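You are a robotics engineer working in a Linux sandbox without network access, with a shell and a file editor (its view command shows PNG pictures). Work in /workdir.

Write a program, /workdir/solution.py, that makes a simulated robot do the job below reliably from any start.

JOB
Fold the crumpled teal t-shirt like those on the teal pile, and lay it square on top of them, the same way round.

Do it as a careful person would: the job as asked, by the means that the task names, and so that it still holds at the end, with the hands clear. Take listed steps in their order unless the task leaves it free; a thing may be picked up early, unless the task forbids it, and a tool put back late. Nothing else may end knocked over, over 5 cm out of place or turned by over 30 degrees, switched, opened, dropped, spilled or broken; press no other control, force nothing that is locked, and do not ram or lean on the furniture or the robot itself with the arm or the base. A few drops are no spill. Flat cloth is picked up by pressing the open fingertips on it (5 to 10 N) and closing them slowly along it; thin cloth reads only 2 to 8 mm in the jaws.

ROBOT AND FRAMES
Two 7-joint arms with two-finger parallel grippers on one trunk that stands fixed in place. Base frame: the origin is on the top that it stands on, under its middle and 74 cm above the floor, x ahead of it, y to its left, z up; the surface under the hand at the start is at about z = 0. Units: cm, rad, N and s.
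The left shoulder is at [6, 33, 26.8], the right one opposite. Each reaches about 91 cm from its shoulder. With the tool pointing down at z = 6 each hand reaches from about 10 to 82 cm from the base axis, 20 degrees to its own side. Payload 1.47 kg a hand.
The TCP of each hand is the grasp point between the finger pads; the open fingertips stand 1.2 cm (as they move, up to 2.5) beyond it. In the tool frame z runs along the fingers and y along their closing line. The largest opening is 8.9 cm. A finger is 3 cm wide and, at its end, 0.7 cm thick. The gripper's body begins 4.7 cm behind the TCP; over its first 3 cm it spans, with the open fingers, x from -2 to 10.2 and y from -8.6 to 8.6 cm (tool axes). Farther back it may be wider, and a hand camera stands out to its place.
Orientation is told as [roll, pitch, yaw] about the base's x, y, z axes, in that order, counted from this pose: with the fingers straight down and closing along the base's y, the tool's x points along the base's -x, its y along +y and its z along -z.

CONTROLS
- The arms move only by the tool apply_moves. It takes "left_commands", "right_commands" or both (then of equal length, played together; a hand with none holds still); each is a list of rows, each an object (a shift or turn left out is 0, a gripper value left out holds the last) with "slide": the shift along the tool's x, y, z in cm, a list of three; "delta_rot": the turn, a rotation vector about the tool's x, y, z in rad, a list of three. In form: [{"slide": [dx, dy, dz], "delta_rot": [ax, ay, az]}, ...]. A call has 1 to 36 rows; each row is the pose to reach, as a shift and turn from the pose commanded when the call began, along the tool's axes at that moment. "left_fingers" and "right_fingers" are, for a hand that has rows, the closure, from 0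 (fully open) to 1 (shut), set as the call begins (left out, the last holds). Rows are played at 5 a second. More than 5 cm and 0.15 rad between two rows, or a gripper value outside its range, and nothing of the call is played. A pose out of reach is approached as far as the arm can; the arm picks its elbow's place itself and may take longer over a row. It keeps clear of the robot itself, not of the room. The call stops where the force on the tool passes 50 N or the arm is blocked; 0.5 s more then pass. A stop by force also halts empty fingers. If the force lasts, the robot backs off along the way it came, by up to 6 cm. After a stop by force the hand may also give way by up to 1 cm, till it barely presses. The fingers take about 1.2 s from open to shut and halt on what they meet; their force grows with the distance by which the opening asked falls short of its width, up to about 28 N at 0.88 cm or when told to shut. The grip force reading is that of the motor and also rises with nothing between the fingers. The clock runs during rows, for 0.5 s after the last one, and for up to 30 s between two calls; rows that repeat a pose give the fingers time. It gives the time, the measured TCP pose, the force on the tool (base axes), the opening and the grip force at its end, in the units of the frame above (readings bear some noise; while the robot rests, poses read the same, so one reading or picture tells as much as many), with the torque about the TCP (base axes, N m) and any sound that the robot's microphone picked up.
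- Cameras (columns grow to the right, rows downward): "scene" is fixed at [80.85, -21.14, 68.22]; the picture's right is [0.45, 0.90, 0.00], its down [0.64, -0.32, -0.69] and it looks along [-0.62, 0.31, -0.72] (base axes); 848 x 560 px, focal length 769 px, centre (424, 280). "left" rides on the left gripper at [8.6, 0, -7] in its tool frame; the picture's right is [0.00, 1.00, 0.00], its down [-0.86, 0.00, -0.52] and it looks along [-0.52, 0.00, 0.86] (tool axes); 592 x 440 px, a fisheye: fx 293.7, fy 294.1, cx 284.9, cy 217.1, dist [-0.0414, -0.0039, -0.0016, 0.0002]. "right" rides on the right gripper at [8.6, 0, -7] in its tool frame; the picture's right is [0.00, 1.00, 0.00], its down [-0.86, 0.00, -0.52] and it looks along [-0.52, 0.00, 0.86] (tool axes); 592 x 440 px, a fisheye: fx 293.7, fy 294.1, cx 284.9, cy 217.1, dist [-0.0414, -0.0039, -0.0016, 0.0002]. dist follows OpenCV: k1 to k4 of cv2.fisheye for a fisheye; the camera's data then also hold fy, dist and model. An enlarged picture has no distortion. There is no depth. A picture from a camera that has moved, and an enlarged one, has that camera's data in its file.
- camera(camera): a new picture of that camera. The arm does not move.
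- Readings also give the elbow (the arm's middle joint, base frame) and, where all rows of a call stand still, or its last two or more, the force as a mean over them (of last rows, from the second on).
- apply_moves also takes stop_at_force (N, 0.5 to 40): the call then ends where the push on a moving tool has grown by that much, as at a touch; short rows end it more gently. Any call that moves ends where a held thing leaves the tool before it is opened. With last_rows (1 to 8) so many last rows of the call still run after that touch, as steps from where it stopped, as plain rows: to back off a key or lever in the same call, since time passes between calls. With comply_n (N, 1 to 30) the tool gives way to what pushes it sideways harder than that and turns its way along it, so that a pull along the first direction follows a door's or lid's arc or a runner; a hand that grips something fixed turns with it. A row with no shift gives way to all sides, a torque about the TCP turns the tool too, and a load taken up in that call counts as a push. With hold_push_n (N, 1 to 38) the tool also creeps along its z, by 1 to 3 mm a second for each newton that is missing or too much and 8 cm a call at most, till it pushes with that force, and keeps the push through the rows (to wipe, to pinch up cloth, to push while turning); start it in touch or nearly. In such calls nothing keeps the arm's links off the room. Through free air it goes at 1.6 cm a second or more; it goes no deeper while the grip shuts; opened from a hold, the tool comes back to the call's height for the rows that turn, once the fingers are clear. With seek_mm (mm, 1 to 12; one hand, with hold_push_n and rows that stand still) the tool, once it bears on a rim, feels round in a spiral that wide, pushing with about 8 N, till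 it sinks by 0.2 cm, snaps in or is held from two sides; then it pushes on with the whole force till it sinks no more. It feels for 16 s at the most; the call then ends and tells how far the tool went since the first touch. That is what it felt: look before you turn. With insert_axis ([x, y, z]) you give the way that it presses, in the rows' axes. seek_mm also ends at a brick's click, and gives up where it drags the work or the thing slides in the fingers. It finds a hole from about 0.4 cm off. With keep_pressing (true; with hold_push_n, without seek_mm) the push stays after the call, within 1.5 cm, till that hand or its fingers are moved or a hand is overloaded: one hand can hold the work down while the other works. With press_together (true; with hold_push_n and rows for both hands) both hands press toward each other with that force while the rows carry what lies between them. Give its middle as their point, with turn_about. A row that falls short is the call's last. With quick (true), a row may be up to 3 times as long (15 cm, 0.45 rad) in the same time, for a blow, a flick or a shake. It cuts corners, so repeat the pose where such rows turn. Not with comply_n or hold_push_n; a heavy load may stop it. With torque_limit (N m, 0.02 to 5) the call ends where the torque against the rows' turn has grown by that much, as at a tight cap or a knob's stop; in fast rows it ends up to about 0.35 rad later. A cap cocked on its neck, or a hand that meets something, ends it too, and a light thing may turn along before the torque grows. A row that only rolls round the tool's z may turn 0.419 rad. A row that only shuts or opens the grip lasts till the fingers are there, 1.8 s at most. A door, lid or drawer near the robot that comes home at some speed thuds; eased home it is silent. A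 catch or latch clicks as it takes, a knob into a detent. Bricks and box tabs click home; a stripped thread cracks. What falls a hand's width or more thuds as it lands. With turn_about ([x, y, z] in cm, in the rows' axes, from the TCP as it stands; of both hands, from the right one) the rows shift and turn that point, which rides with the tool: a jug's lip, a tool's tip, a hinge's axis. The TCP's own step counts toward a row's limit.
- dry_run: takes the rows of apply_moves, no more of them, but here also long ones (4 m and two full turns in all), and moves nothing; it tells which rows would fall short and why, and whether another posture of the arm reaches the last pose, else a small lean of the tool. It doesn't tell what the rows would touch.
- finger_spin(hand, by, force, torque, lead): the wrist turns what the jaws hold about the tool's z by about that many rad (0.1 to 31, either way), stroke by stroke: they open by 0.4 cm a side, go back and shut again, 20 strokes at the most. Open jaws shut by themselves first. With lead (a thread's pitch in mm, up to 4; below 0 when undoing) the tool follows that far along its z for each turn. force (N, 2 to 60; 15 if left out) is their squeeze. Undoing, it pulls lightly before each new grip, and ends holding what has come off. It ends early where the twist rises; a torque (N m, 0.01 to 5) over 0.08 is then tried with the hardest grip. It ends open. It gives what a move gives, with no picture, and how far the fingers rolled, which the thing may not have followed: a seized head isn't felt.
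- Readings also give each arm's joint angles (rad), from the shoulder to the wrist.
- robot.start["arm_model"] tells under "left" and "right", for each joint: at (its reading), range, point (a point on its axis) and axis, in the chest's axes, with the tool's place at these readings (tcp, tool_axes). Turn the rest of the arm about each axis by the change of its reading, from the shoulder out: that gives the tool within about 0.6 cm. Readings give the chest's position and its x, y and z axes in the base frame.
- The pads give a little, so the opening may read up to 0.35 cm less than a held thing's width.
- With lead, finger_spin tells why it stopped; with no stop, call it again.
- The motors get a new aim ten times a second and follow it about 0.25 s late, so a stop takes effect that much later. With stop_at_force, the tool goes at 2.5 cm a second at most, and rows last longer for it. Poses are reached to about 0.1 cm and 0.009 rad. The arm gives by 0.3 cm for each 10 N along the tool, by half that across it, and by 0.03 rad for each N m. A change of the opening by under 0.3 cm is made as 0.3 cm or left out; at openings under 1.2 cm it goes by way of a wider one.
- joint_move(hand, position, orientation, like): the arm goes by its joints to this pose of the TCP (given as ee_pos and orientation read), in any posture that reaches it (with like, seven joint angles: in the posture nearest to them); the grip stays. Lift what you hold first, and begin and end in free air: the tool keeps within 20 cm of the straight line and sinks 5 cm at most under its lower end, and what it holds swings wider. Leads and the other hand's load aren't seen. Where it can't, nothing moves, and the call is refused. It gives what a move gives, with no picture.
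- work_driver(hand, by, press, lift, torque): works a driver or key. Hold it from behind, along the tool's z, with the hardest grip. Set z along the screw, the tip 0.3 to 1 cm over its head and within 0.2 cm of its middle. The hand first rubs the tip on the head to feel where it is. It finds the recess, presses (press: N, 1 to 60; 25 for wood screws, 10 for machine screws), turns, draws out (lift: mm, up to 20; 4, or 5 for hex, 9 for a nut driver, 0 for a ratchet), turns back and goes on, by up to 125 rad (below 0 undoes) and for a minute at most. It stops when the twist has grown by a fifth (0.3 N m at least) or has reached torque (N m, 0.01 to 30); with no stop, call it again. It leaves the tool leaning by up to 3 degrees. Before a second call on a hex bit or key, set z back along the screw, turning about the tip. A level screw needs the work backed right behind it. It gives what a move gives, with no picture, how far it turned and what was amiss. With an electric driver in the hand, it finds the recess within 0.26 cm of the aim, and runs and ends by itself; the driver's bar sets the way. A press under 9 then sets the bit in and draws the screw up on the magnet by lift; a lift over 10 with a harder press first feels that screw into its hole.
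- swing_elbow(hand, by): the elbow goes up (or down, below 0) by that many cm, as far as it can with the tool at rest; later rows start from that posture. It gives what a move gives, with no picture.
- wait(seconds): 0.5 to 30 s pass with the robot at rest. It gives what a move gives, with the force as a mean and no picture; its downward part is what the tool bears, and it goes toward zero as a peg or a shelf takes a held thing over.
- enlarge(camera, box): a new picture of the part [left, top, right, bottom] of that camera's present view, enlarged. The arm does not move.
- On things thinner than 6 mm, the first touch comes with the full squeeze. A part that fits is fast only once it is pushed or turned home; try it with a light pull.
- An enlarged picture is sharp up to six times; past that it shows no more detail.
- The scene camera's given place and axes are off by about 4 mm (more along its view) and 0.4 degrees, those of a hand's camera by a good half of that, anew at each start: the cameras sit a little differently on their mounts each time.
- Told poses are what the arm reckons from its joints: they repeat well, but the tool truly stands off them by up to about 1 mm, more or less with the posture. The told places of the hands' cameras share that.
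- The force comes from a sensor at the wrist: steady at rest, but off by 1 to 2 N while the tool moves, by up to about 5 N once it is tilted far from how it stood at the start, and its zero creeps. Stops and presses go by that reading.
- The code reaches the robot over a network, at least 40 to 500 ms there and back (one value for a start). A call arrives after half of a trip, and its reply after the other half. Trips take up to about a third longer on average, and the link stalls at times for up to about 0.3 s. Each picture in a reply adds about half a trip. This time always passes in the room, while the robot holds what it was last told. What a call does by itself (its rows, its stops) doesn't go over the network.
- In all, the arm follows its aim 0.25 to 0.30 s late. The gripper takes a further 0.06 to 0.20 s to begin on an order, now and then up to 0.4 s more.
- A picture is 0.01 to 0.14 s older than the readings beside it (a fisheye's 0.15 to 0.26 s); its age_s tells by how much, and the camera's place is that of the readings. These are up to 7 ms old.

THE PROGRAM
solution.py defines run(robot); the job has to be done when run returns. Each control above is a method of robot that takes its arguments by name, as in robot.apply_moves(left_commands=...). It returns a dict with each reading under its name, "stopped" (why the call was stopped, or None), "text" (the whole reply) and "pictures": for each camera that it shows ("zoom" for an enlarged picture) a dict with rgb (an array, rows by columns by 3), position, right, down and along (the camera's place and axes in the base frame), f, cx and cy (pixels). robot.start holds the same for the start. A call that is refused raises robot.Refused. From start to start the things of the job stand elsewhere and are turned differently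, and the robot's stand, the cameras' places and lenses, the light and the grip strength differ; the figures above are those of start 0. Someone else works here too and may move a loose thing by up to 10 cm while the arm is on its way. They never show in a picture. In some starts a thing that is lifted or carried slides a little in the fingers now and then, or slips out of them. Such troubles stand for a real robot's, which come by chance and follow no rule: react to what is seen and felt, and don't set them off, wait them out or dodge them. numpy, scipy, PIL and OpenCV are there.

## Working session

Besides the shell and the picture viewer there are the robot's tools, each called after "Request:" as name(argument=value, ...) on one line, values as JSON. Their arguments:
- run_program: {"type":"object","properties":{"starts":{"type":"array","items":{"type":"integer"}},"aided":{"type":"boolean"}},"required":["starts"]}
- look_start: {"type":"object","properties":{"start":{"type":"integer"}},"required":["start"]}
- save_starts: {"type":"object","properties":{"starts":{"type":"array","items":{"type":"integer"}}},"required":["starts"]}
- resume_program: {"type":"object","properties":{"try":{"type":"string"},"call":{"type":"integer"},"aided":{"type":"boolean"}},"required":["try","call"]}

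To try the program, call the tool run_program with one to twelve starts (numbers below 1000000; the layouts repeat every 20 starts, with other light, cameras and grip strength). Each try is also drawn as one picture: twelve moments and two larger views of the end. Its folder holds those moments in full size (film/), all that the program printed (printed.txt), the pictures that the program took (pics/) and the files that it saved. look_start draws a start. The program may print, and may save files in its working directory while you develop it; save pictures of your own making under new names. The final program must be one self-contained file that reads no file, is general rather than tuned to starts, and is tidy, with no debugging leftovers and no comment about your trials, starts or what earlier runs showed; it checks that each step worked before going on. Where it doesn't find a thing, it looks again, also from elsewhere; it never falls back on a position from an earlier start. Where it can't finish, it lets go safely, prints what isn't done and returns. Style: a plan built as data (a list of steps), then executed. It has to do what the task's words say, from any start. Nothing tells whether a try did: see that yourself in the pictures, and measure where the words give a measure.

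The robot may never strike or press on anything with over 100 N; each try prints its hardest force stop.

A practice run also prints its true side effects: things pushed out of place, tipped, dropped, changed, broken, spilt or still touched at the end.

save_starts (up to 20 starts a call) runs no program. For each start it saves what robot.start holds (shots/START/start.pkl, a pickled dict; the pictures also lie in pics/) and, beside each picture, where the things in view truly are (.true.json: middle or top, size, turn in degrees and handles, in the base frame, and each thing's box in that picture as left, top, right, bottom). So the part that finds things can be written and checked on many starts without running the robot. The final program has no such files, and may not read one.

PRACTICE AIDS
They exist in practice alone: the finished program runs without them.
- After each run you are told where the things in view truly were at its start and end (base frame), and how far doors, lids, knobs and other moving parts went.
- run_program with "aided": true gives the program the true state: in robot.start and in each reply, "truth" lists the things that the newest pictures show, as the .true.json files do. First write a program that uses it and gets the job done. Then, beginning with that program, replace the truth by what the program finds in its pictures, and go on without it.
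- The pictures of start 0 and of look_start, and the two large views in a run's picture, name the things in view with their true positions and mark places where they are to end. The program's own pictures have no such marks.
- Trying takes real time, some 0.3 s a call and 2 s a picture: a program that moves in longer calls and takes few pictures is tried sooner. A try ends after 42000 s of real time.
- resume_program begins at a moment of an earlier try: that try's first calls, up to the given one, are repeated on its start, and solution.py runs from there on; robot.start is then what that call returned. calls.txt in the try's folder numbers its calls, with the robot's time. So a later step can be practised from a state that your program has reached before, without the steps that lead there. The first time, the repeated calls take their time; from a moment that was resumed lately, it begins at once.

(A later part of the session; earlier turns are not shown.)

View /workdir/w/o.jpg

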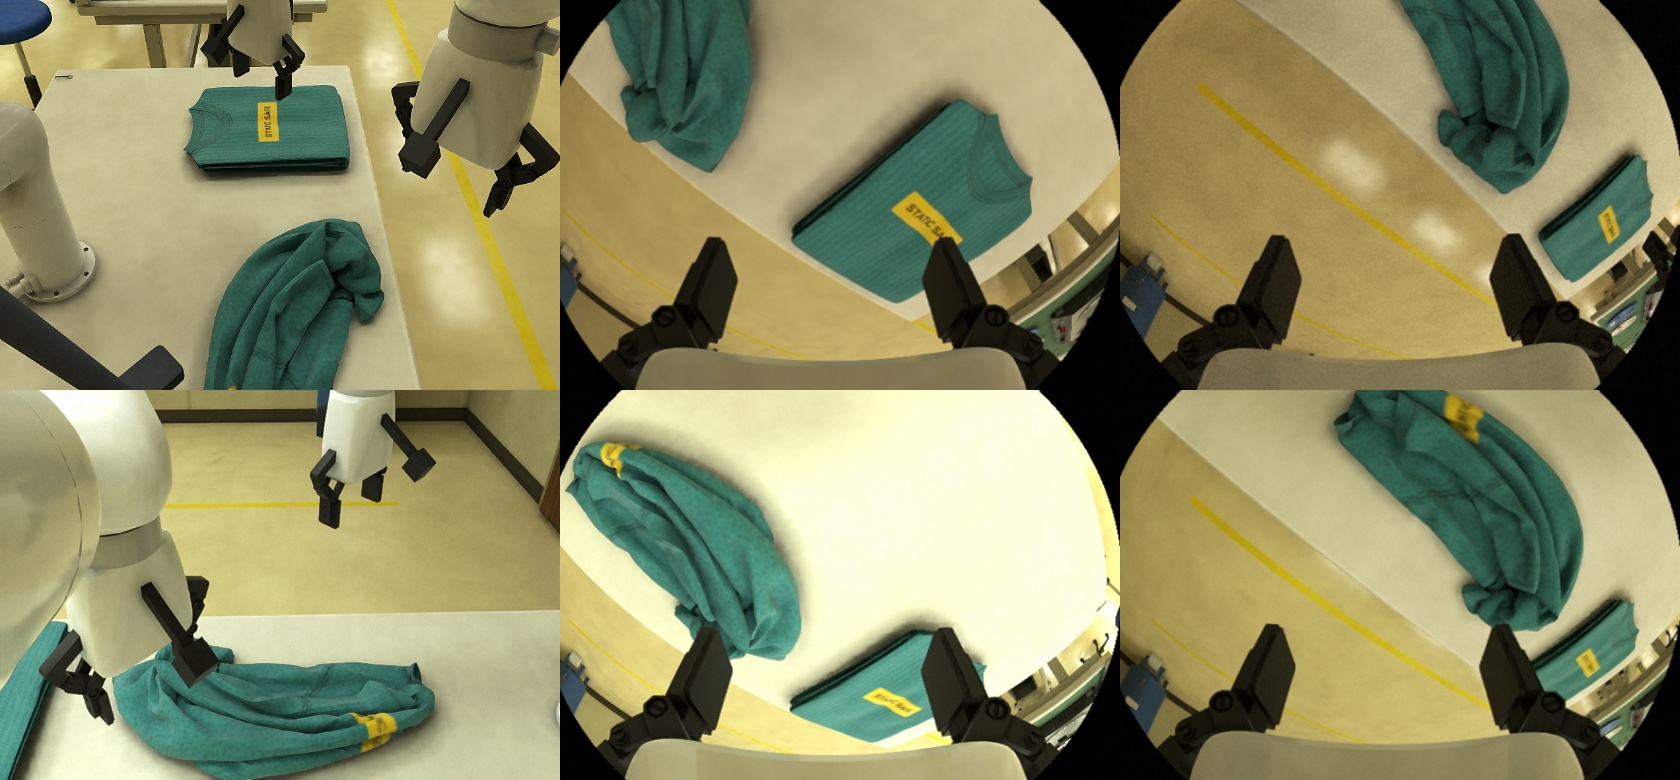

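```bash
cd /workdir && cmp solution.py w/sol_105.py && echo same && wc -l solution.py && grep -n -i -E "# dev|open\(|imwrite|pickle|truth|np\.save|start [0-9]|layout|trial" solution.py; ls runs | tail -15; ls src; sed -n 1,140p solution.py
```

```text
same
1251 solution.py
104_start383
104_start384
104_start386
105_start387
105_start388
105_start389
105_start390
105_start391
105_start392
105_start393
105_start394
105_start395
105_start396
105_start398
105_start399
a_head.py
b_poses.py
c_arms.py
d_see.py
dev0.py
e_read.py
f_job.py
"""Fold the crumpled teal t-shirt and lay it square on the teal pile.

The shirt is hung up by a cuff and the hem corner below it, and laid face down beside the pile.
Both sides are folded in and the hem is folded up. The hands then gather the shoulders in beside
the hem, lift the packet and swing it onto the pile, where it lands face up. Last, the shoulders
are drawn square. Lengths are in cm, in the base frame.
"""
from contextlib import suppress
from dataclasses import dataclass

import cv2
import numpy as np
from scipy.ndimage import map_coordinates
from scipy.spatial.transform import Rotation


class Trouble(Exception):
    """A step did not work."""


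class OutOfReach(Trouble):
    """An arm fell short of a pose."""


class Flaw(Trouble):
    """A step worked, but not neatly."""


# ------------------------------------------------------------------ poses
HANDS = ("left", "right")
SIDE = {"left": 1, "right": -1}
SHOULDER = {hand: np.array([6.0, 33.0 * side, 26.8]) for hand, side in SIDE.items()}
EASY_POSTURE = {"left": [0.5, -0.4, -0.1, 2.1, 0.2, 1.3, -1.2], "right": [0.2, -0.4, -0.2, 2.1, 0.0, 1.5, -1.5]}
REACHING_ACROSS = [-0.4, -0.3, -0.2, 2.0, 0.0, 1.4, -2.0]      # the left arm's posture for work on the right
DOWN = np.diag([-1.0, 1.0, -1.0])              # the tool's axes at zero roll, pitch and yaw
UP = np.array([0.0, 0.0, 1.0])
CAMERA = np.array([8.6, 0.0, -7.0])            # in the tool frame
WIDEST = 8.9
TIPS = 2.5                                     # shut fingertips beyond the TCP
WRIST = 24.7                                   # behind the TCP
ARM = 62.5                                     # from shoulder to wrist, nearly straight
WOUND_UP = (2.6, 2.6, 2.9, 2.9)                # of the four rolling joints
HAND_BALLS = np.array([[0, 0, 0, 3], [0, 3, -8, 4.5], [0, -3, -8, 4.5],      # the hand's shape: x, y, z, radius
                       [*CAMERA, 2.3], [0, 0, -17, 5.5]])


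def unit(v):
    return np.asarray(v, float) / np.linalg.norm(v)


def left_of(v):
    return np.array([-v[1], v[0]])


def heading(v):
    return np.arctan2(v[1], v[0])


def xyz(xy, z):
    return np.array([xy[0], xy[1], z], float)


def turn(rotvec):
    return Rotation.from_rotvec(rotvec).as_matrix()


def upright(yaw):
    return turn(UP * yaw) @ DOWN


def closing_along(hand, line):
    """Upright axes whose fingers close along a level line, in the range that the wrist likes."""
    yaw = (heading(line) - np.pi / 2) * SIDE[hand] % np.pi
    return upright(yaw * SIDE[hand])


def lean(axes, toward, angle):
    """Tip the fingers toward a level direction."""
    return turn(np.cross(unit(xyz(toward, 0)), UP) * angle) @ axes


def strain(hand, tcp, axes):
    """How far from the shoulder the wrist has to be for this pose."""
    way = tcp - WRIST * axes[:, 2] - SHOULDER[hand]
    along = way @ axes[:, 2]
    return np.hypot(along, np.linalg.norm(way - along * axes[:, 2]) - 7.6)


def tips_at(hand, point, axes, toward=None):
    """The pose with the shut fingertips at a point, leaning as far as the arm's reach demands."""
    toward = point - SHOULDER[hand] if toward is None else toward
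    for angle in np.arange(0, 1.31, 0.02):
        leaning = lean(axes, toward, angle)
        tcp = point - TIPS * leaning[:, 2]
        if strain(hand, tcp, leaning) <= ARM:
            break
    for arm, shoulder in SHOULDER.items():
        room = 25 if arm == hand else 16
        while tcp[2] < 22 and np.linalg.norm((tcp - WRIST * leaning[:, 2] - shoulder)[:2]) < room and leaning[2, 2] < -0.8:
            leaning = lean(leaning, shoulder - point, 0.02)
            tcp = point - TIPS * leaning[:, 2]
    return tcp, leaning


def reaches(hand, point, axes):
    return strain(hand, *tips_at(hand, point, axes)) <= ARM


def arc(hand, start, end, axes, tilt, z, rise=0.8):
    """Poses that swing the fingertips over a fold line; z holds the first and last height."""
    radius, way = np.linalg.norm(end - start) / 2, []
    for part in np.linspace(0, 1, 9)[1:]:
        place = start + (end - start) * (1 - np.cos(np.pi * part)) / 2
        height = np.interp(part, [0, 0.5], z) + rise * radius * np.sin(np.pi * part)
        way.append(tips_at(hand, xyz(place, height), lean(axes, start - end, tilt * part ** 0.5)))
    return way


def tips_beyond(opening):
    return np.interp(opening, [2.7, 4.0, 5.3, 7.1, WIDEST], [TIPS, 2.4, 2.25, 1.85, 1.2])


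def pinch_pose(hand, xy, axes, opening, floor):
    """The pose with the open fingertips astride a place and the lowest of them at a height."""
    sideways = left_of(axes[:2, 1])
    sideways = sideways * np.sign(sideways @ (xy - SHOULDER[hand][:2]))
    _, axes = tips_at(hand, xyz(xy, floor + 0.5), axes, sideways)
    drop = abs(axes[2, 1]) * (opening / 2 + 0.5) + abs(axes[2, 0]) * 1.2
    return xyz(xy, floor + drop) - tips_beyond(opening) * axes[:, 2], axes


def rows_through(starts, ways, step):
    """Cut each hand's way into equally many rows that are short enough to be played."""
    rows = {hand: [starts[hand]] for hand in ways}
    for goals in zip(*ways.values()):
        legs = {}
        for hand, (tcp, axes) in zip(ways, goals):
            here, now = rows[hand][-1]
            legs[hand] = here, now, tcp - here, Rotation.from_matrix(axes @ now.T).as_rotvec()
        count = max(max(np.linalg.norm(shift) / step, np.linalg.norm(spin) / 0.13) for _, _, shift, spin in legs.values())
```

```bash
cd /workdir && sed -n 140,620p solution.py
```

```text
        count = max(max(np.linalg.norm(shift) / step, np.linalg.norm(spin) / 0.13) for _, _, shift, spin in legs.values())
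        for part in np.linspace(0, 1, int(count) + 2)[1:]:
            for hand, (here, now, shift, spin) in legs.items():
                rows[hand].append((here + shift * part, turn(spin * part) @ now))
    return {hand: way[1:] for hand, way in rows.items()}


def hand_gap(one, other):
    """The free space between two hands in these poses."""
    a, b = (tcp + HAND_BALLS[:, :3] @ axes.T for tcp, axes in (one, other))
    return (np.linalg.norm(a[:, None] - b, axis=2) - HAND_BALLS[:, 3] - HAND_BALLS[:, 3:]).min()


@dataclass
class Frame:
    """Level axes on the table: u across the shirt, v along it toward its collar."""
    origin: np.ndarray
    u: np.ndarray

    @property
    def v(self):
        return left_of(self.u)

    def place(self, a, b):
        return self.origin + a * self.u + b * self.v

    def local(self, xy):
        return (xy - self.origin) @ np.column_stack([self.u, self.v])

    def axes(self, hand):
        """Upright, closing along u, with the camera on the side of the other hand."""
        return upright(heading(self.u) + SIDE[hand] * np.pi / 2)


BASE = Frame(np.zeros(2), np.array([1.0, 0.0]))


# ------------------------------------------------------------------ arms
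class Arms:
    """The robot's controls in terms of base-frame poses, with a watch on what the hands hold."""

    def __init__(self, robot):
        self.robot = robot
        self.state = robot.start
        self.holding = set()
        self.trail = []                        # both hands' poses since the cloth was taken

    def pose(self, hand):
        angles = self.state[hand + "_orientation"]
        return np.array(self.state[hand + "_ee_pos"], float), Rotation.from_euler("xyz", angles).as_matrix() @ DOWN

    def tips(self, hand):
        tcp, axes = self.pose(hand)
        return tcp + TIPS * axes[:, 2]

    def span(self):
        return np.linalg.norm(self.tips("left") - self.tips("right"))

    def has_cloth(self, hand):
        """Fingers that have stalled on the table stand a little open, but do not squeeze."""
        return self.state[hand + "_gripper_width"] > (0.02 if self.state[hand + "_grip_force"] > 4 else 0.16)

    def play(self, rows, opening=None, **call):
        """One call of apply_moves; rows maps hands to lists of poses."""
        poses = [rows.get(hand) or [self.pose(hand)] * max(map(len, rows.values())) for hand in HANDS]
        gap_now = hand_gap(*map(self.pose, HANDS))
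        if min(map(hand_gap, *poses)) < min(0.5, gap_now - 0.1):
            raise Trouble("the hands would meet")
        for hand, way in rows.items():
            tcp, axes = self.pose(hand)
            call[hand + "_commands"] = [{"slide": (axes.T @ (p - tcp)).tolist(),
                                         "delta_rot": Rotation.from_matrix(axes.T @ r).as_rotvec().tolist()} for p, r in way]
            if opening is not None:
                call[hand + "_fingers"] = 1 - opening / WIDEST
        self.trail = self.trail + [tuple(map(self.pose, HANDS))] if self.holding else []
        self.state = self.robot.apply_moves(**call)
        if self.holding and not self.state["stopped"]:
            self.trail += list(zip(*poses))[1::2]
        lost = {hand for hand in self.holding if not self.has_cloth(hand)}
        self.holding -= lost
        if lost:
            raise Trouble("the cloth slipped out of the " + " and ".join(sorted(lost)) + " hand")
        if self.state["stopped"]:
            raise Trouble("a move was stopped: " + str(self.state["stopped"]))

    def move(self, ways, opening=None, step=4.5, rest=0):
        """Take the hands through their lists of poses; a row that falls short is passed over."""
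        misses = 0
        while True:
            rows = rows_through({hand: self.pose(hand) for hand in ways}, ways, step)
            rows = {hand: way + way[-1:] * rest for hand, way in rows.items()}
            count = len(next(iter(rows.values())))
            self.play({hand: way[:36] for hand, way in rows.items()}, opening)
            done = min(count, 36)
            if "out of reach" in self.state["text"]:
                misses += 1
                off = np.max([[np.linalg.norm(p - self.pose(hand)[0]) for p, _ in way[:36]]
                              for hand, way in rows.items()], 0)
                done = len(off) - np.argmin(off[::-1])
                if off.min() > 3 or misses > 5:
                    raise OutOfReach("a pose is out of reach")
            if done >= count - rest:
                return
            ways = {hand: way[done:count - rest] for hand, way in rows.items()}
            opening, step = None, step + 0.1

    def grip(self, hands, opening, rows):
        self.play({hand: [self.pose(hand)] * rows for hand in hands}, opening)

    def put_back(self):
        """Carry what is still held back the way it came, let go, and raise the hands."""
        held, self.holding = self.holding, set()
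        if held and self.trail:
            self.move(dict(zip(HANDS, zip(*self.trail[::-1]))))
        Release(opening=5).do(self)

    def withdraw(self):
        """End with empty hands clear of the work, as far as the arms still can."""
        with suppress(Trouble, self.robot.Refused):
            self.put_back()
        for step in (Release(opening=WIDEST, rise=False), Unwind("left"), Unwind("right")):
            with suppress(Trouble, self.robot.Refused):
                step.do(self)

    def unwind(self, hand, posture=None, onward=()):
        """Raise an empty hand and take it by its joints to an easy posture, and on, if the other arm leaves room."""
        tcp, axes = self.pose(hand)
        way = tcp[:2] - SHOULDER[hand][:2]
        place = SHOULDER[hand][:2] + unit(way) * np.clip(np.linalg.norm(way), 35, 55)
        with suppress(Trouble):
            if tcp[2] < 24:
                self.move({hand: [(xyz(tcp, 26), axes)]})
        with suppress(self.robot.Refused):
            for tcp, axes in [(xyz(place, 32), BASE.axes(hand)), *onward]:
                self.state = self.robot.joint_move(hand=hand, position=tcp.tolist(), like=posture or EASY_POSTURE[hand],
                                                   orientation=Rotation.from_matrix(axes @ DOWN).as_euler("xyz").tolist())

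    def approach(self, poses, opening=None):
        """Take empty hands to poses in free air; an arm that winds up on the way goes there again by its joints."""
        ways = {hand: [pose] for hand, pose in poses.items()}
        with suppress(OutOfReach):
            self.move(ways, opening, rest=1)
        stuck = [hand for hand in poses if (np.abs(self.state[hand + "_joint angles"][::2]) > WOUND_UP).any()]
        for hand in stuck:
            self.unwind(hand, onward=[(xyz(poses[hand][0], max(poses[hand][0][2], 20)), poses[hand][1])])
        if any(np.linalg.norm(tcp - self.pose(hand)[0]) > 0.5 for hand, (tcp, _) in poses.items()):
            self.move(ways, rest=1)

    def awkward(self, hand):
        joints = self.state[hand + "_joint angles"]
        return abs(joints[1]) > 1.2 or abs(joints[2]) > 1.2 or abs(joints[4]) > 1.6 or not 0 < joints[5] < 2.6

    def feel(self, hand, point, axes):
        """The height of what lies a little below a point."""
        self.move({hand: [tips_at(hand, point + rise * UP, axes) for rise in (8, 0)]}, 0)
        self.play({hand: [self.pose(hand)] * 20}, hold_push_n=4)
        height = self.tips(hand)[2] + 0.1
        self.move({hand: [tips_at(hand, point + 15 * UP, axes)]})
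        return height

    def picture(self, hand):
        return self.robot.camera(camera=hand)["pictures"][hand]

    def close_up(self, hand, point, half):
        """An enlarged picture of what lies within `half` of a point."""
        whole = self.picture(hand)
        u, v = project(whole, point)
        size = half * whole["f"] / np.linalg.norm(point - whole["position"])
        box = np.clip([u - size, v - size, u + size, v + size], 0, whole["rgb"].shape[1::-1] * 2)
        return self.robot.enlarge(camera=hand, box=box.astype(int).tolist())["pictures"]["zoom"]

    def hover(self, spots, frame, height=38):
        """Hold the open hands' cameras over places on the table, as near as they reach."""
        poses = {}
        for hand, spot in spots.items():
            if self.awkward(hand):
                self.unwind(hand)
            axes = lean(frame.axes(hand), -SIDE[hand] * frame.v, 0.35)
            tcp = xyz(spot - (axes @ CAMERA)[:2], height)
            while strain(hand, tcp, axes) > ARM - 1:
                tcp = tcp - xyz(unit((tcp - SHOULDER[hand])[:2]), 0)
            poses[hand] = tcp, axes
        self.approach(poses, WIDEST)

    def look(self, spots, frame):
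        self.hover(spots, frame)
        return [self.picture(hand) for hand in spots]


# ------------------------------------------------------------------ steps
@dataclass
class Move:
    """Take the hands through lists of poses."""
    ways: dict
    step: float = 4.5                          # the longest row
    rest: int = 0                              # rows at the last pose

    def do(self, arms):
        arms.move(self.ways, step=self.step, rest=self.rest)


@dataclass
class Unwind:
    """Take an empty hand by its joints to an easy posture."""
    hand: str
    posture: list = None

    def do(self, arms):
        arms.unwind(self.hand, self.posture)


@dataclass
class Approach:
    """Take the empty hands to poses in free air."""
    poses: dict
    opening: float

    def do(self, arms):
        arms.approach(self.poses, self.opening)


@dataclass
class Pinch:
    """Come down on the cloth and shut the fingers, again if they catch too little or too much."""
    spots: dict                                # hand: (place, tool axes)
    opening: float
    floor: float = 0.05                        # the height of the lowest fingertip
    deeper: float = 0.15
    thinnest: float = 0.0
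    thickest: float = 2.0
    inward: tuple = (0, 0)                     # the way to more cloth
    rake: bool = False                         # the finger on that side stays in place
    shirt: object = None                       # as it was seen; it must still lie there

    def do(self, arms):
        floor, back, further = dict.fromkeys(self.spots, self.floor), dict.fromkeys(self.spots, 0), 0
        for attempt in range(4):
            opening = self.opening + 2 * further
            poses = {hand: pinch_pose(hand, xy + np.multiply(self.inward, further - back[hand]), axes, opening, floor[hand])
                     for hand, (xy, axes) in self.spots.items() if hand not in arms.holding}
            if attempt:
                arms.grip(poses, 4, 1)
            arms.approach({hand: (tcp + 5 * UP, axes) for hand, (tcp, axes) in poses.items()}, opening)
            if self.shirt and not all(self.shirt.still_in(arms.picture(hand)) for hand in poses):
                raise Trouble("the shirt has been moved")
            arms.play({hand: [(tcp + rise * UP, axes) for rise in (2.5, 0)] for hand, (tcp, axes) in poses.items()},
                      stop_at_force=20)
            rise = max(0, tips_beyond(4.4) - tips_beyond(opening))
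            closing = np.minimum(np.arange(1, opening * 0.67 + 3) / (opening * 0.67), 1)
            shift = xyz(unit(self.inward), 0) * opening / 2 if self.rake else 0
            arms.play({hand: [(tcp + rise * min(1, 2 * part) * UP + part * shift, axes) for part in closing]
                       for hand, (tcp, axes) in poses.items()}, 0)
            weak = [hand for hand in poses if arms.has_cloth(hand) and arms.state[hand + "_grip_force"] < 15]
            if weak:
                arms.grip(weak, 0, 3)
            for hand in poses:
                width = arms.state[hand + "_gripper_width"]
                if not arms.has_cloth(hand):
                    floor[hand] -= self.deeper
                elif self.thinnest < width < self.thickest or attempt == 3:
                    arms.holding.add(hand)
                elif width >= self.thickest:
                    floor[hand] += 0 if self.rake else 0.7 * self.deeper
                    back[hand] += 0.55
            if arms.holding >= set(self.spots):
                return
            further = min(further + (1 if self.thinnest else 0.25), 2)
        raise Trouble("the fingers did not catch the cloth")


@dataclass
class Gather:
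    """Add the cloth that lies ahead to what the hands hold: one finger pins, the other reaches out and draws in."""
    pins: dict                                 # hand: (place, tool axes)
    ahead: np.ndarray
    thickness: float = 0.9                     # of the cloth under the pinning finger

    def poses(self, openings, slope, floor):
        """The hands' poses that keep the pinning finger in place at these openings.

        When they are wide open, the lower finger is at the floor, and the pinning one is the higher by the slope.
        """
        ways = {hand: [] for hand in self.pins}
        for hand, (place, axes) in self.pins.items():
            axes = lean(axes, -self.ahead, slope / WIDEST)
            tcp, axes = pinch_pose(hand, place + self.ahead * WIDEST / 2, axes, WIDEST, floor)
            for opening in openings:
                back, longer = (WIDEST - max(opening, 0.9)) / 2, tips_beyond(opening) - tips_beyond(WIDEST)
                ways[hand].append((tcp - xyz(back * self.ahead, 0) - longer * axes[:, 2], axes))
        return ways

    def do(self, arms):
        held = {hand: arms.state[hand + "_gripper_width"] for hand in self.pins}
        closing = WIDEST - np.minimum(np.arange(1.5, WIDEST + 4.5, 1.5), WIDEST)
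        for floor in (0, -0.15, -0.3):
            arms.holding.clear()
            for opening in np.linspace(0, WIDEST, 5)[1:]:
                arms.move(self.poses([opening], -1.6, self.thickness), opening)
            down = self.poses([WIDEST], self.thickness, floor)
            arms.play(rows_through({hand: arms.pose(hand) for hand in HANDS}, down, 1), stop_at_force=20)
            arms.move(self.poses(closing, self.thickness, floor), 0)
            arms.grip(HANDS, 0, 3)
            if all(arms.state[hand + "_gripper_width"] > width + 0.1 for hand, width in held.items()):
                arms.holding.update(self.pins)
                return
        raise Trouble("the shoulders were not caught")


@dataclass
class Tauten:
    """Draw the hands apart till the pull of the cloth between them has grown by so much."""
    pull: float
    step: float = 1                            # of each hand
    most: int = 8

    def do(self, arms):
        line = unit(xyz(arms.pose("left")[0] - arms.pose("right")[0], 0))
        pulls = []
        for _ in range(self.most):
            pulls.append(np.subtract(arms.state["right_ft_force"], arms.state["left_ft_force"]) @ line / 2)
            if pulls[-1] - min(pulls) > self.pull:
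                return
            arms.move({hand: [(arms.pose(hand)[0] + SIDE[hand] * self.step * line, arms.pose(hand)[1])] for hand in HANDS})


@dataclass
class Release:
    """Open the fingers a little, draw them out of the cloth and rise."""
    hands: tuple = HANDS
    opening: float = 3.1
    rise: bool = True

    def do(self, arms):
        arms.holding -= set(self.hands)
        arms.grip(self.hands, self.opening, 2 if self.opening < 4 else 4)
        poses = {hand: arms.pose(hand) for hand in self.hands}
        if self.rise:
            with suppress(OutOfReach):
                arms.move({hand: [(tcp - 4 * axes[:, 2] + rise * UP, axes) for rise in (0.5, 8)]
                           for hand, (tcp, axes) in poses.items()})


# ------------------------------------------------------------------ pictures
CELL = 0.2                                     # cm per cell of a top view


def project(pic, points):
    """Pixel places of base-frame points; those out of view land far outside."""
    d = np.asarray(points, float) - pic["position"]
    x, y, z = d @ pic["right"], d @ pic["down"], d @ pic["along"]
    if pic.get("model") == "fisheye":
        r = np.hypot(x, y) + 1e-9
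        angle = np.arctan2(r, z)
        scale, hidden = angle * np.polyval([*pic["dist"][::-1], 1], angle ** 2) / r, angle > 0.95
    else:
        scale, hidden = 1 / np.maximum(z, 1), z < 1
    u = pic["cx"] + pic["f"] * x * scale
    v = pic["cy"] + pic.get("fy", pic["f"]) * y * scale
    return np.where(hidden, -1e4, u).astype("f4"), np.where(hidden, -1e4, v).astype("f4")


def free_of_hand(pic, shut=False):
    """The part of a hand camera's picture that its own gripper leaves free."""
    v, u = np.indices(pic["rgb"].shape[:2])
    across, down = abs(u - pic["cx"]) / pic["f"], (v - pic["cy"]) / pic["f"]
    finger = (across < 0.2) & (down > 0.05) if shut else (across > 0.28) & (down > 0.1 + np.maximum(across - 0.55, 0) * 1.7)
    return ~finger & (down < 0.52)


def cells(low, high, size):
    return np.dstack(np.meshgrid(np.arange(low[0], high[0], size), np.arange(low[1], high[1], size), indexing="ij"))


def at_height(xy, z):
    return np.concatenate([xy, np.full_like(xy[..., :1], z)], -1)


def colours(rgb):
    """Where a picture is teal, where it has the print's yellow, and its brightness."""
    r, g, b = np.moveaxis(np.log(cv2.GaussianBlur(rgb.astype("f4"), (0, 0), 0.7) + 6), 2, 0)
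    return (g - r > 0.38) & (b - r > 0.22), np.minimum(r, g) - b > 0.7, g


class TopView:
    """Pictures laid on a level plane, each place taken from the camera most nearly above it."""
    LOW, HIGH = np.array([-20.0, -85.0]), np.array([115.0, 90.0])

    def __init__(self, pics, z, shut=False):
        self.xy = cells(self.LOW, self.HIGH, CELL)
        slant = np.full(self.xy.shape[:2], np.inf)
        self.rgb = np.zeros(slant.shape + (3,), "u1")
        for pic in pics:
            u, v = project(pic, at_height(self.xy, z))
            off = np.linalg.norm(self.xy - pic["position"][:2], axis=2) / (pic["position"][2] - z)
            better = (cv2.remap(free_of_hand(pic, shut).astype("u1"), u, v, cv2.INTER_NEAREST) > 0) & (off < slant)
            slant[better] = off[better]
            self.rgb[better] = cv2.remap(pic["rgb"], u, v, cv2.INTER_CUBIC, borderMode=cv2.BORDER_REPLICATE)[better]
        self.seen = np.isfinite(slant)
        self.teal, self.yellow, _ = colours(self.rgb)

    def blobs(self, pile=None):
        """The teal things in view, largest first, leaving out the pile if it is given."""
        teal = self.teal & ~pile.covers(self.xy, 2.5) if pile else self.teal
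        near_teal = cv2.morphologyEx(teal.astype("u1"), cv2.MORPH_CLOSE, disc(4)) > 0
        cloth = teal | (near_teal & cv2.dilate(self.yellow.astype("u1"), disc(0.8)).astype(bool))
        cloth = cv2.morphologyEx(cloth.astype("u1"), cv2.MORPH_OPEN, disc(0.2))
        cloth = cv2.morphologyEx(cloth, cv2.MORPH_CLOSE, disc(0.6))
        contours, _ = cv2.findContours(cloth, cv2.RETR_EXTERNAL, cv2.CHAIN_APPROX_NONE)
        found = [Blob(self, contour) for contour in contours if cv2.contourArea(contour) * CELL ** 2 > 120]
        return sorted(found, key=lambda blob: -blob.area)

    def nearest_with_print(self, place):
        blobs = [blob for blob in self.blobs() if blob.print_area > 20]
        return min(blobs, key=lambda blob: np.linalg.norm(blob.middle - place), default=None)

    def label(self, near, forward):
        """The frame of the oblong print near a place, with u across it."""
        yellow = self.yellow & (np.linalg.norm(self.xy - near, axis=2) < 15)
        points = self.xy[cv2.morphologyEx(yellow.astype("u1"), cv2.MORPH_CLOSE, disc(1)) > 0]
        if len(points) * CELL ** 2 < 20:
            raise Trouble("the print does not show")
        across = np.linalg.eigh(np.cov(points.T))[1][:, 0]
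        return Frame(points.mean(0), across * np.sign(across @ forward))


def disc(radius):
    return cv2.getStructuringElement(cv2.MORPH_ELLIPSE, (2 * round(radius / CELL) + 1,) * 2)


class Blob:
    """One teal thing in a top view."""

    def __init__(self, view, contour):
        self.contour = contour
        self.mask = cv2.drawContours(np.zeros(view.seen.shape, "u1"), [contour], 0, 1, cv2.FILLED)
        self.outline = view.LOW + contour[:, 0, ::-1] * CELL
        self.points = view.xy[self.mask > 0]
        self.core = view.xy[cv2.erode(self.mask, disc(1.8)) > 0]
        self.print = view.xy[(self.mask > 0) & view.yellow]
        self.middle = self.points.mean(0)
        self.area = len(self.points) * CELL ** 2
        self.print_area = len(self.print) * CELL ** 2
        self.whole = view.seen[cv2.dilate(self.mask, disc(0.6)) > 0].all()
        self.box = cv2.boxPoints(cv2.minAreaRect(self.outline.astype("f4"))).astype(float)
        self.fill = self.area / np.prod(np.linalg.norm(self.box[1:3] - self.box[:2], axis=1))

    def still_in(self, pic):
        """Whether a new picture shows no bare table where this lay."""
        teal, yellow, bright = colours(pic["rgb"])
        if not teal.any():
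            return False
        bare = ~teal & ~yellow & (bright > np.median(bright[teal]))
        bare = cv2.erode(bare.astype("u1"), np.ones((5, 5))) & free_of_hand(pic)
        u, v = project(pic, at_height(self.core, 0.5))
        close = np.linalg.norm(self.core - pic["position"][:2], axis=1) < 22
        return CELL ** 2 * (close & (map_coordinates(bare, [v, u], order=0) > 0)).sum() < 15

    def notches(self):
        """The outline's bays, deepest first, as (depth, shore from rim to rim)."""
        hull = np.sort(cv2.convexHull(self.contour, returnPoints=False)[:, 0])
        bays = []
        for i, j in zip(hull, np.roll(hull, -1)):
            shore = np.roll(self.outline, -i, 0)[:(j - i) % len(self.outline) + 1]
            if np.linalg.norm(shore[-1] - shore[0]) > 1:
                depth = abs((shore - shore[0]) @ left_of(unit(shore[-1] - shore[0])))
                bays.append((depth.max(), shore))
        return sorted(bays, key=lambda bay: -bay[0])


def relief(pics, middle, half, blur):
    """Heights around a place from the parallax between pictures: (places, heights)."""
    size, levels = 0.125, np.arange(-1, 13, 0.2)
    xy = cells(middle - half, middle + half, size)

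    def smooth(image, cm):
        return cv2.GaussianBlur(image, (0, 0), cm / size)

    greys = [cv2.GaussianBlur(np.log(pic["rgb"].astype("f4").sum(2) + 20), (0, 0), 1) for pic in pics]
    match = []
    for z in levels:
        laid = [cv2.remap(grey, *project(pic, at_height(xy, z)), cv2.INTER_LINEAR) for pic, grey in zip(pics, greys)]
```

```bash
cd /workdir && sed -n 620,940p solution.py
```

```text
        laid = [cv2.remap(grey, *project(pic, at_height(xy, z)), cv2.INTER_LINEAR) for pic, grey in zip(pics, greys)]
        laid = [image - smooth(image, 0.5) for image in laid]
        laid = [image / np.sqrt(smooth(image ** 2, 0.5) + 1e-5) for image in laid]
        match.append(smooth(sum(a * b for i, a in enumerate(laid) for b in laid[:i]), blur))
    return xy, cv2.medianBlur(levels[np.argmax(match, 0)].astype("f4"), 5)


# ------------------------------------------------------------------ shapes
COLLAR = 15.6                                  # from tip to tip


@dataclass
class Pile:
    frame: Frame                               # at its middle; u runs from the collar to the fold
    length: float
    width: float
    top: float
    label: Frame = None                        # the print on top
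    pics: list = None                          # that it was measured in

    @classmethod
    def of(cls, blob, top):
        short, long = sorted(np.diff(blob.box[:3], axis=0), key=np.linalg.norm)
        middle = blob.box.mean(0)
        u = unit(long) * np.copysign(1, (blob.middle - middle) @ long)      # the collar's end is the emptier one
        return cls(Frame(middle, u), np.linalg.norm(long), np.linalg.norm(short), top)

    def outline_at(self, z):
        """Its outline, taken to lie at another height."""
        blob = TopView(self.pics, z).nearest_with_print(self.frame.origin)
        if not blob:
            raise Trouble("the pile does not show")
        return blob.outline

    def covers(self, xy, margin):
        return (abs(self.frame.local(xy)) < np.array([self.length, self.width]) / 2 + margin).all(-1)


class Heap:
    """The crumpled shirt: its axis from the collar's end, the hem corner, and roughly the cuff."""

    def __init__(self, blob):
        depth, shore = next(iter(blob.notches()), (0, None))
        if depth < 2.5 or not blob.print_area:
            raise Trouble("no hem corner shows on the heap")
        axis = np.linalg.eigh(np.cov(blob.points.T))[1][:, 1]
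        self.axis = axis * np.sign((blob.middle - blob.print.mean(0)) @ axis)
        if shore[0] @ self.axis > shore[-1] @ self.axis:
            shore = shore[::-1]
        across = left_of(self.axis)
        self.inward = across * np.sign((blob.middle - shore[-1]) @ across)
        tongue = shore[np.linalg.norm(shore - shore[-1], axis=1) < 6]
        tip = tongue[np.argmax(tongue @ (-self.axis - 0.7 * self.inward))]
        self.hem = tip + 0.7 * self.axis
        self.cuff = self.hem - 0.9 * self.axis + 10.6 * self.inward


def sleeve_crest(pics, near):
    """The steep edge of the sleeve that lies on the heap: (place, uphill direction, height)."""
    xy, heights = relief(pics, near, 6, 0.35)
    size = xy[1, 0, 0] - xy[0, 0, 0]
    slope = np.dstack(np.gradient(cv2.GaussianBlur(heights, (0, 0), 0.5 / size)))
    uphill = unit(slope[np.linalg.norm(xy - near, axis=2) < 2.5].mean(0))
    steps = np.arange(-3, 4, 0.1)
    band = near + steps[:, None, None] * uphill + np.linspace(-1.5, 1.5, 7)[:, None] * left_of(uphill)
    profile = np.median(map_coordinates(heights, np.moveaxis((band - xy[0, 0]) / size, 2, 0), order=1), 1)
    rise = profile[10:] - profile[:-10]
    foot = np.argmax(rise[:-10])
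    if rise[foot] < 1:
        raise Trouble("no sleeve shows on the heap")
    return near + steps[foot + 5] * uphill, uphill, profile[foot:foot + 20].max()


class Flat:
    """The edges of the spread or folded shirt, in a frame that runs along its far side."""

    def __init__(self, blob, bench):
        self.blob = blob
        self.set_frame(bench)
        along = np.arange(self.end + 4, self.top - 7)
        if len(along) < 8:
            raise Trouble("the shirt is bunched up")
        slope, offset = np.polyfit(along, [self.sides(b)[1] for b in along], 1)
        self.set_frame(Frame(bench.place(offset + slope * self.top, self.top), unit(bench.u - slope * bench.v)))
        self.length = self.top - self.end

    def set_frame(self, frame):
        self.frame, self.points = frame, frame.local(self.blob.points)
        self.end, self.top = np.percentile(self.points[:, 1], 1), self.points[:, 1].max()

    def extent(self, axis, at):
        line = self.points[abs(self.points[:, 1 - axis] - at) < 0.5, axis]
        if not len(line):
            raise Trouble("the shirt is out of shape")
        return line.min(), line.max()

    def sides(self, b):
        return self.extent(0, b)

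    def ends(self, a):
        return self.extent(1, a)

    def sticking_out(self, side):
        """A place to pinch what sticks out beyond the near side in the collar's half, or None."""
        out = self.points[(self.points[:, 0] < side - 1.2) & (self.points[:, 1] > self.top - 33)]
        if len(out) * CELL ** 2 < 3:
            return None
        tip = out[:, 0].min()
        return np.array([tip + 0.8, np.median(out[out[:, 0] < tip + 2.5, 1])])

    def neck(self):
        """Where across the shirt the dip of the neck lies, or None."""
        for depth, shore in self.blob.notches():
            rims = self.frame.local(shore[[0, -1]])
            if 1 < depth < 3.2 and rims[:, 1].min() > self.top - 2.8 and abs(np.ptp(rims[:, 0]) - COLLAR) < 1.9:
                return rims[:, 0].mean()
        return None

    def collar(self):
        """The collar's middle, from its near tip if the far one does not show."""
        return self.neck() or topmost(self.points, -30, -16)[0] + COLLAR / 2


def topmost(points, low, high):
    """Of the points in a band along the shirt, the one furthest toward the collar's end."""
    band = points[(low < points[:, 0]) & (points[:, 0] < high)]
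    if not len(band):
        raise Trouble("the shirt is out of shape")
    return band[np.argmax(band[:, 1])]


# ------------------------------------------------------------------ the job
SEARCH = [((45, 34), (45, -14)), ((65, 35), (60, -10)),       # pairs of places that the two hands look at
          ((30, 55), (30, -45)), ((55, 60), (55, -45))]
SHIRT_LENGTH = 67
SIDE_LENGTH = 54.3                             # from a cuff to the hem corner below it, held taut
COLLAR_DOWN = [(60, 0.23), (50, 0.23), (38, 0.23), (24, 0.23)]    # the stations of the first descent
HEM_DOWN = [(23, 0.08), (22, -0.08), (14, -0.04), (2.5, 0)]
FAR_CREASE = 16.2                              # across the bench
HALF_GRIP = 11.7                               # from the packet's middle line to each hand
HEM_SHORT = {"left": 8.0, "right": 7.5}        # from the folded-up hem to each shoulder seam
LET_GO = 25.5                                  # from the pile's fold to where the hands leave the packet
LABEL_AT = -0.8                                # from the pile's middle to where the print belongs


class Job:
    """What is known of the pile and the shirt."""

    def __init__(self, robot):
        self.arms = Arms(robot)
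        self.attempt = 0                       # at the present stage
        self.pile = None
        self.height = None                     # of the pile, as felt
        self.bench = None                      # the frame of the place where the folding is done
        self.blob = None                       # the shirt as last seen, and its shape at each stage:
        self.heap = self.flat = self.packet = None
        self.twist = None                      # of the hand that holds the cuff
        self.ends = None                       # where on the bench the hands lay the shirt down
        self.crease = None                     # of the far side at the shoulder, across the bench
        self.width = None                      # between the creases

    def see_pile(self, pile, height=None):
        """Measure the pile from two places above it; look from other sides if it isn't wholly in view."""
        pics = []
        for swing in (0, 0.8, -0.5):
            frame = Frame(pile.frame.origin, turn(UP * swing)[:2, :2] @ pile.frame.u * np.sign(pile.frame.u[0]))
            pics += [self.arms.look({"left": frame.place(a, 4)}, frame)[0] for a in (-5, 5)]
            top = height or np.median(relief(pics, frame.origin, 7, 1.5)[1])
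            view = TopView(pics, top - 0.5)
            blob = view.nearest_with_print(frame.origin)
            if blob:
                pile = Pile.of(blob, top)
                pile.label, pile.pics = view.label(pile.frame.origin, (self.pile or pile).frame.u), pics
                if blob.whole:
                    return pile
        raise Trouble("the pile could not be measured")

    def see_shirt(self, middle, half):
        """Look down on both ends of the shirt; look further afield if it isn't wholly in view."""
        frame, pics = self.bench, []
        for attempt in range(len(SEARCH) + 2):
            apart = (half + 5 * (attempt % 3)) * frame.v
            pics += self.arms.look({hand: middle + SIDE[hand] * apart for hand in HANDS}, frame)
            blobs = TopView(pics, 0.6).blobs(self.pile)
            if blobs and blobs[0].whole:
                self.blob = blobs[0]
                return self.blob
            middle = blobs[0].middle if blobs else np.mean(SEARCH[attempt % len(SEARCH)], 0)
        raise Trouble("the shirt was not found")

    def see_flat(self):
        middle = self.flat.frame.place(-15, -33) if self.flat else self.bench.place(-2, -33)
        self.flat = Flat(self.see_shirt(middle, 23), self.bench)
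        return self.flat


# ------------------------------------------------------------------ finding things
def find_things(job):
    """Find the pile and the heap; the pile is the squarer one, and shows its whole print."""
    pics = []
    for hand in HANDS:
        job.arms.unwind(hand)
    for spots in SEARCH:
        pics += job.arms.look(dict(zip(HANDS, np.array(spots, float))), BASE)
        blobs = sorted(TopView(pics, 2).blobs(), key=lambda blob: -blob.print_area * blob.fill)
        if len(blobs) > 1 and blobs[0].print_area > 40:
            job.pile = job.see_pile(Pile.of(blobs[0], 2))
            job.blob = max(blobs[1:], key=lambda blob: blob.area)
            return
    raise Trouble("the pile and the shirt were not both found")


def choose_bench(job):
    """The folding is done in front of the robot, with the shirt's collar beside the pile."""
    pile = job.pile
    a, b = pile.frame.local(BASE.origin)
    job.bench = Frame(pile.frame.place(min(a + 43.5, pile.length / 2 - 12), min(b + 27.5, -pile.width / 2 - 5.5)),
                      pile.frame.u)
    if job.bench.place(0, -SHIRT_LENGTH)[0] < 25:
        raise Trouble("there is no room to spread the shirt between the pile and the robot")


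def feel_pile(job):
    frame = job.pile.frame
    job.height = job.arms.feel("left", xyz(frame.place(-8, 0), job.pile.top + 1.8), frame.axes("left"))


# ------------------------------------------------------------------ from the heap to a spread shirt
def take_cuff(job):
    """Find the sleeve's edge on top of the heap from three close-ups, pinch it and draw it aside."""
    arms, bench = job.arms, job.bench
    heap = job.heap = Heap(job.see_shirt(job.blob.middle, 12))
    pics = []
    for a, b in ((5, 0), (0, 2), (-5, 0)):
        spots = {"left": heap.cuff + a * bench.u + b * bench.v}
        arms.hover(spots if pics else {**spots, "right": heap.hem - 30 * bench.v}, bench, 26)
        pics.append(arms.close_up("left", xyz(heap.cuff, 5), 9))
    if not job.blob.still_in(arms.picture("left")):
        raise Trouble("the shirt has been moved")
    crest, uphill, height = sleeve_crest(pics, heap.cuff)
    axes = closing_along("left", unit(uphill + 1.7 * heap.inward))
    return [Pinch({"left": (crest + 0.3 * uphill, axes)}, 4.0, height - 0.7,
                  deeper=0.5, thinnest=0.13, thickest=0.38, shirt=job.blob),
            Move({"left": [tips_at("left", xyz(crest, height + 6), axes),
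                           tips_at("left", xyz(crest - 16 * bench.u + 4 * bench.v, 17.5), axes)]})]


def take_hem(job):
    return [Pinch({"right": (job.heap.hem, closing_along("right", job.heap.inward))}, 4.4, 0.3)]


def holding_up(hand, bench, a, b, height, twist=0):
    """The pose of a hand that holds the shirt up; high up it leans toward the other one."""
    axes = lean(turn(UP * twist) @ bench.axes(hand), -SIDE[hand] * bench.v, np.clip((height - 35) / 45, 0, 0.7))
    return tips_at(hand, xyz(bench.place(a, b), height), axes)


def spreading(job):
    """The hands' ways that lift the cuff till the collar swings free, and only then spread the side."""
    stations = {"left": [(-6, -12, 62, job.twist), (-6, -6, 62, job.twist), (-10, 7, 61, job.twist)],
                "right": [(6, -28, 20), (-6, -42, 35), (-10, -45.5, 68)]}
    return {hand: [holding_up(hand, job.bench, *station) for station in stations[hand]] for hand in HANDS}


def hang(job):
    arms, bench, job.twist = job.arms, job.bench, -1.3
    first = {"left": xyz(bench.place(-8, -12), 32), "right": xyz(arms.tips("right")[:2] - 4 * bench.v, 8)}
    ways = {hand: [tips_at(hand, first[hand], arms.pose(hand)[1])] + way for hand, way in spreading(job).items()}
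    return [Move(ways, rest=2), Tauten(0.55)]


def check_hang(job):
    if abs(job.arms.span() - SIDE_LENGTH) > 7:
        raise Trouble("the shirt does not hang by one side")


def hang_again(job):
    """After a bad lay-out, lift the shirt once more with the cuff twisted further."""
    if not job.attempt:
        return []
    job.twist = -1.7
    first = {"left": (0, -10, 38), "right": (4, -50, 18)}
    return [Move({hand: [holding_up(hand, job.bench, *first[hand])] + way for hand, way in spreading(job).items()}, rest=2)]


def descent(bench, ends, stations, nearest, twist=0):
    """Ways that roll the hanging shirt out on the table till the hands are at their ends.

    Each station is the left hand's height and a skew. With a skew, the collar's end comes down
    first and hangs in under its hand. The left hand's twist holds the shoulder open till it lies.
    """
    ways = {hand: [] for hand in HANDS}
    for left, skew in stations:
        way = np.array([np.cos(skew), -np.sin(skew)])
        heights = left, max(left + (ends["right"] - ends["left"]) @ way, 2.5)
        twists = twist * np.interp(left, [14, 24], [0, 1]), 0
        for hand, height, limit, turned in zip(HANDS, heights, nearest, twists):
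            a, b = ends[hand] - 1.05 * height * way
            ways[hand].append(holding_up(hand, bench, max(a, limit), b, height, turned))
    return ways


def side_at_far_edge(span):
    """Where on the bench the cuff and the hem corner lie, so far apart, when the shirt is spread."""
    return {"left": np.array([32.3, -10.8]), "right": np.array([24.3, -10.8 - np.sqrt(span ** 2 - 8 ** 2)])}


def lay_out(job):
    """Lay the shirt down away from the robot, with a pull that keeps the hem flat, and raise the side that is held."""
    bench, job.ends = job.bench, side_at_far_edge(SIDE_LENGTH + 1.4)
    nearest = bench.local(BASE.origin)[0] + np.array([23, 16])
    collar = descent(bench, side_at_far_edge(SIDE_LENGTH - 0.5), COLLAR_DOWN, nearest, job.twist)
    hem = descent(bench, job.ends, HEM_DOWN, nearest, job.twist)
    return [Move({hand: collar[hand][:1] for hand in HANDS}, rest=2),
            Move({hand: collar[hand][1:] + hem[hand] for hand in HANDS}),
            Move({hand: way[:4] for hand, way in over_far_side(job, FAR_CREASE, 0).items()}, step=3, rest=1)]


def over_far_side(job, crease, tilt):
    """The hands' arcs over the far side's crease, which lies so far across the bench at the shoulder."""
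    bench, creases = job.bench, {"left": crease, "right": FAR_CREASE}
```

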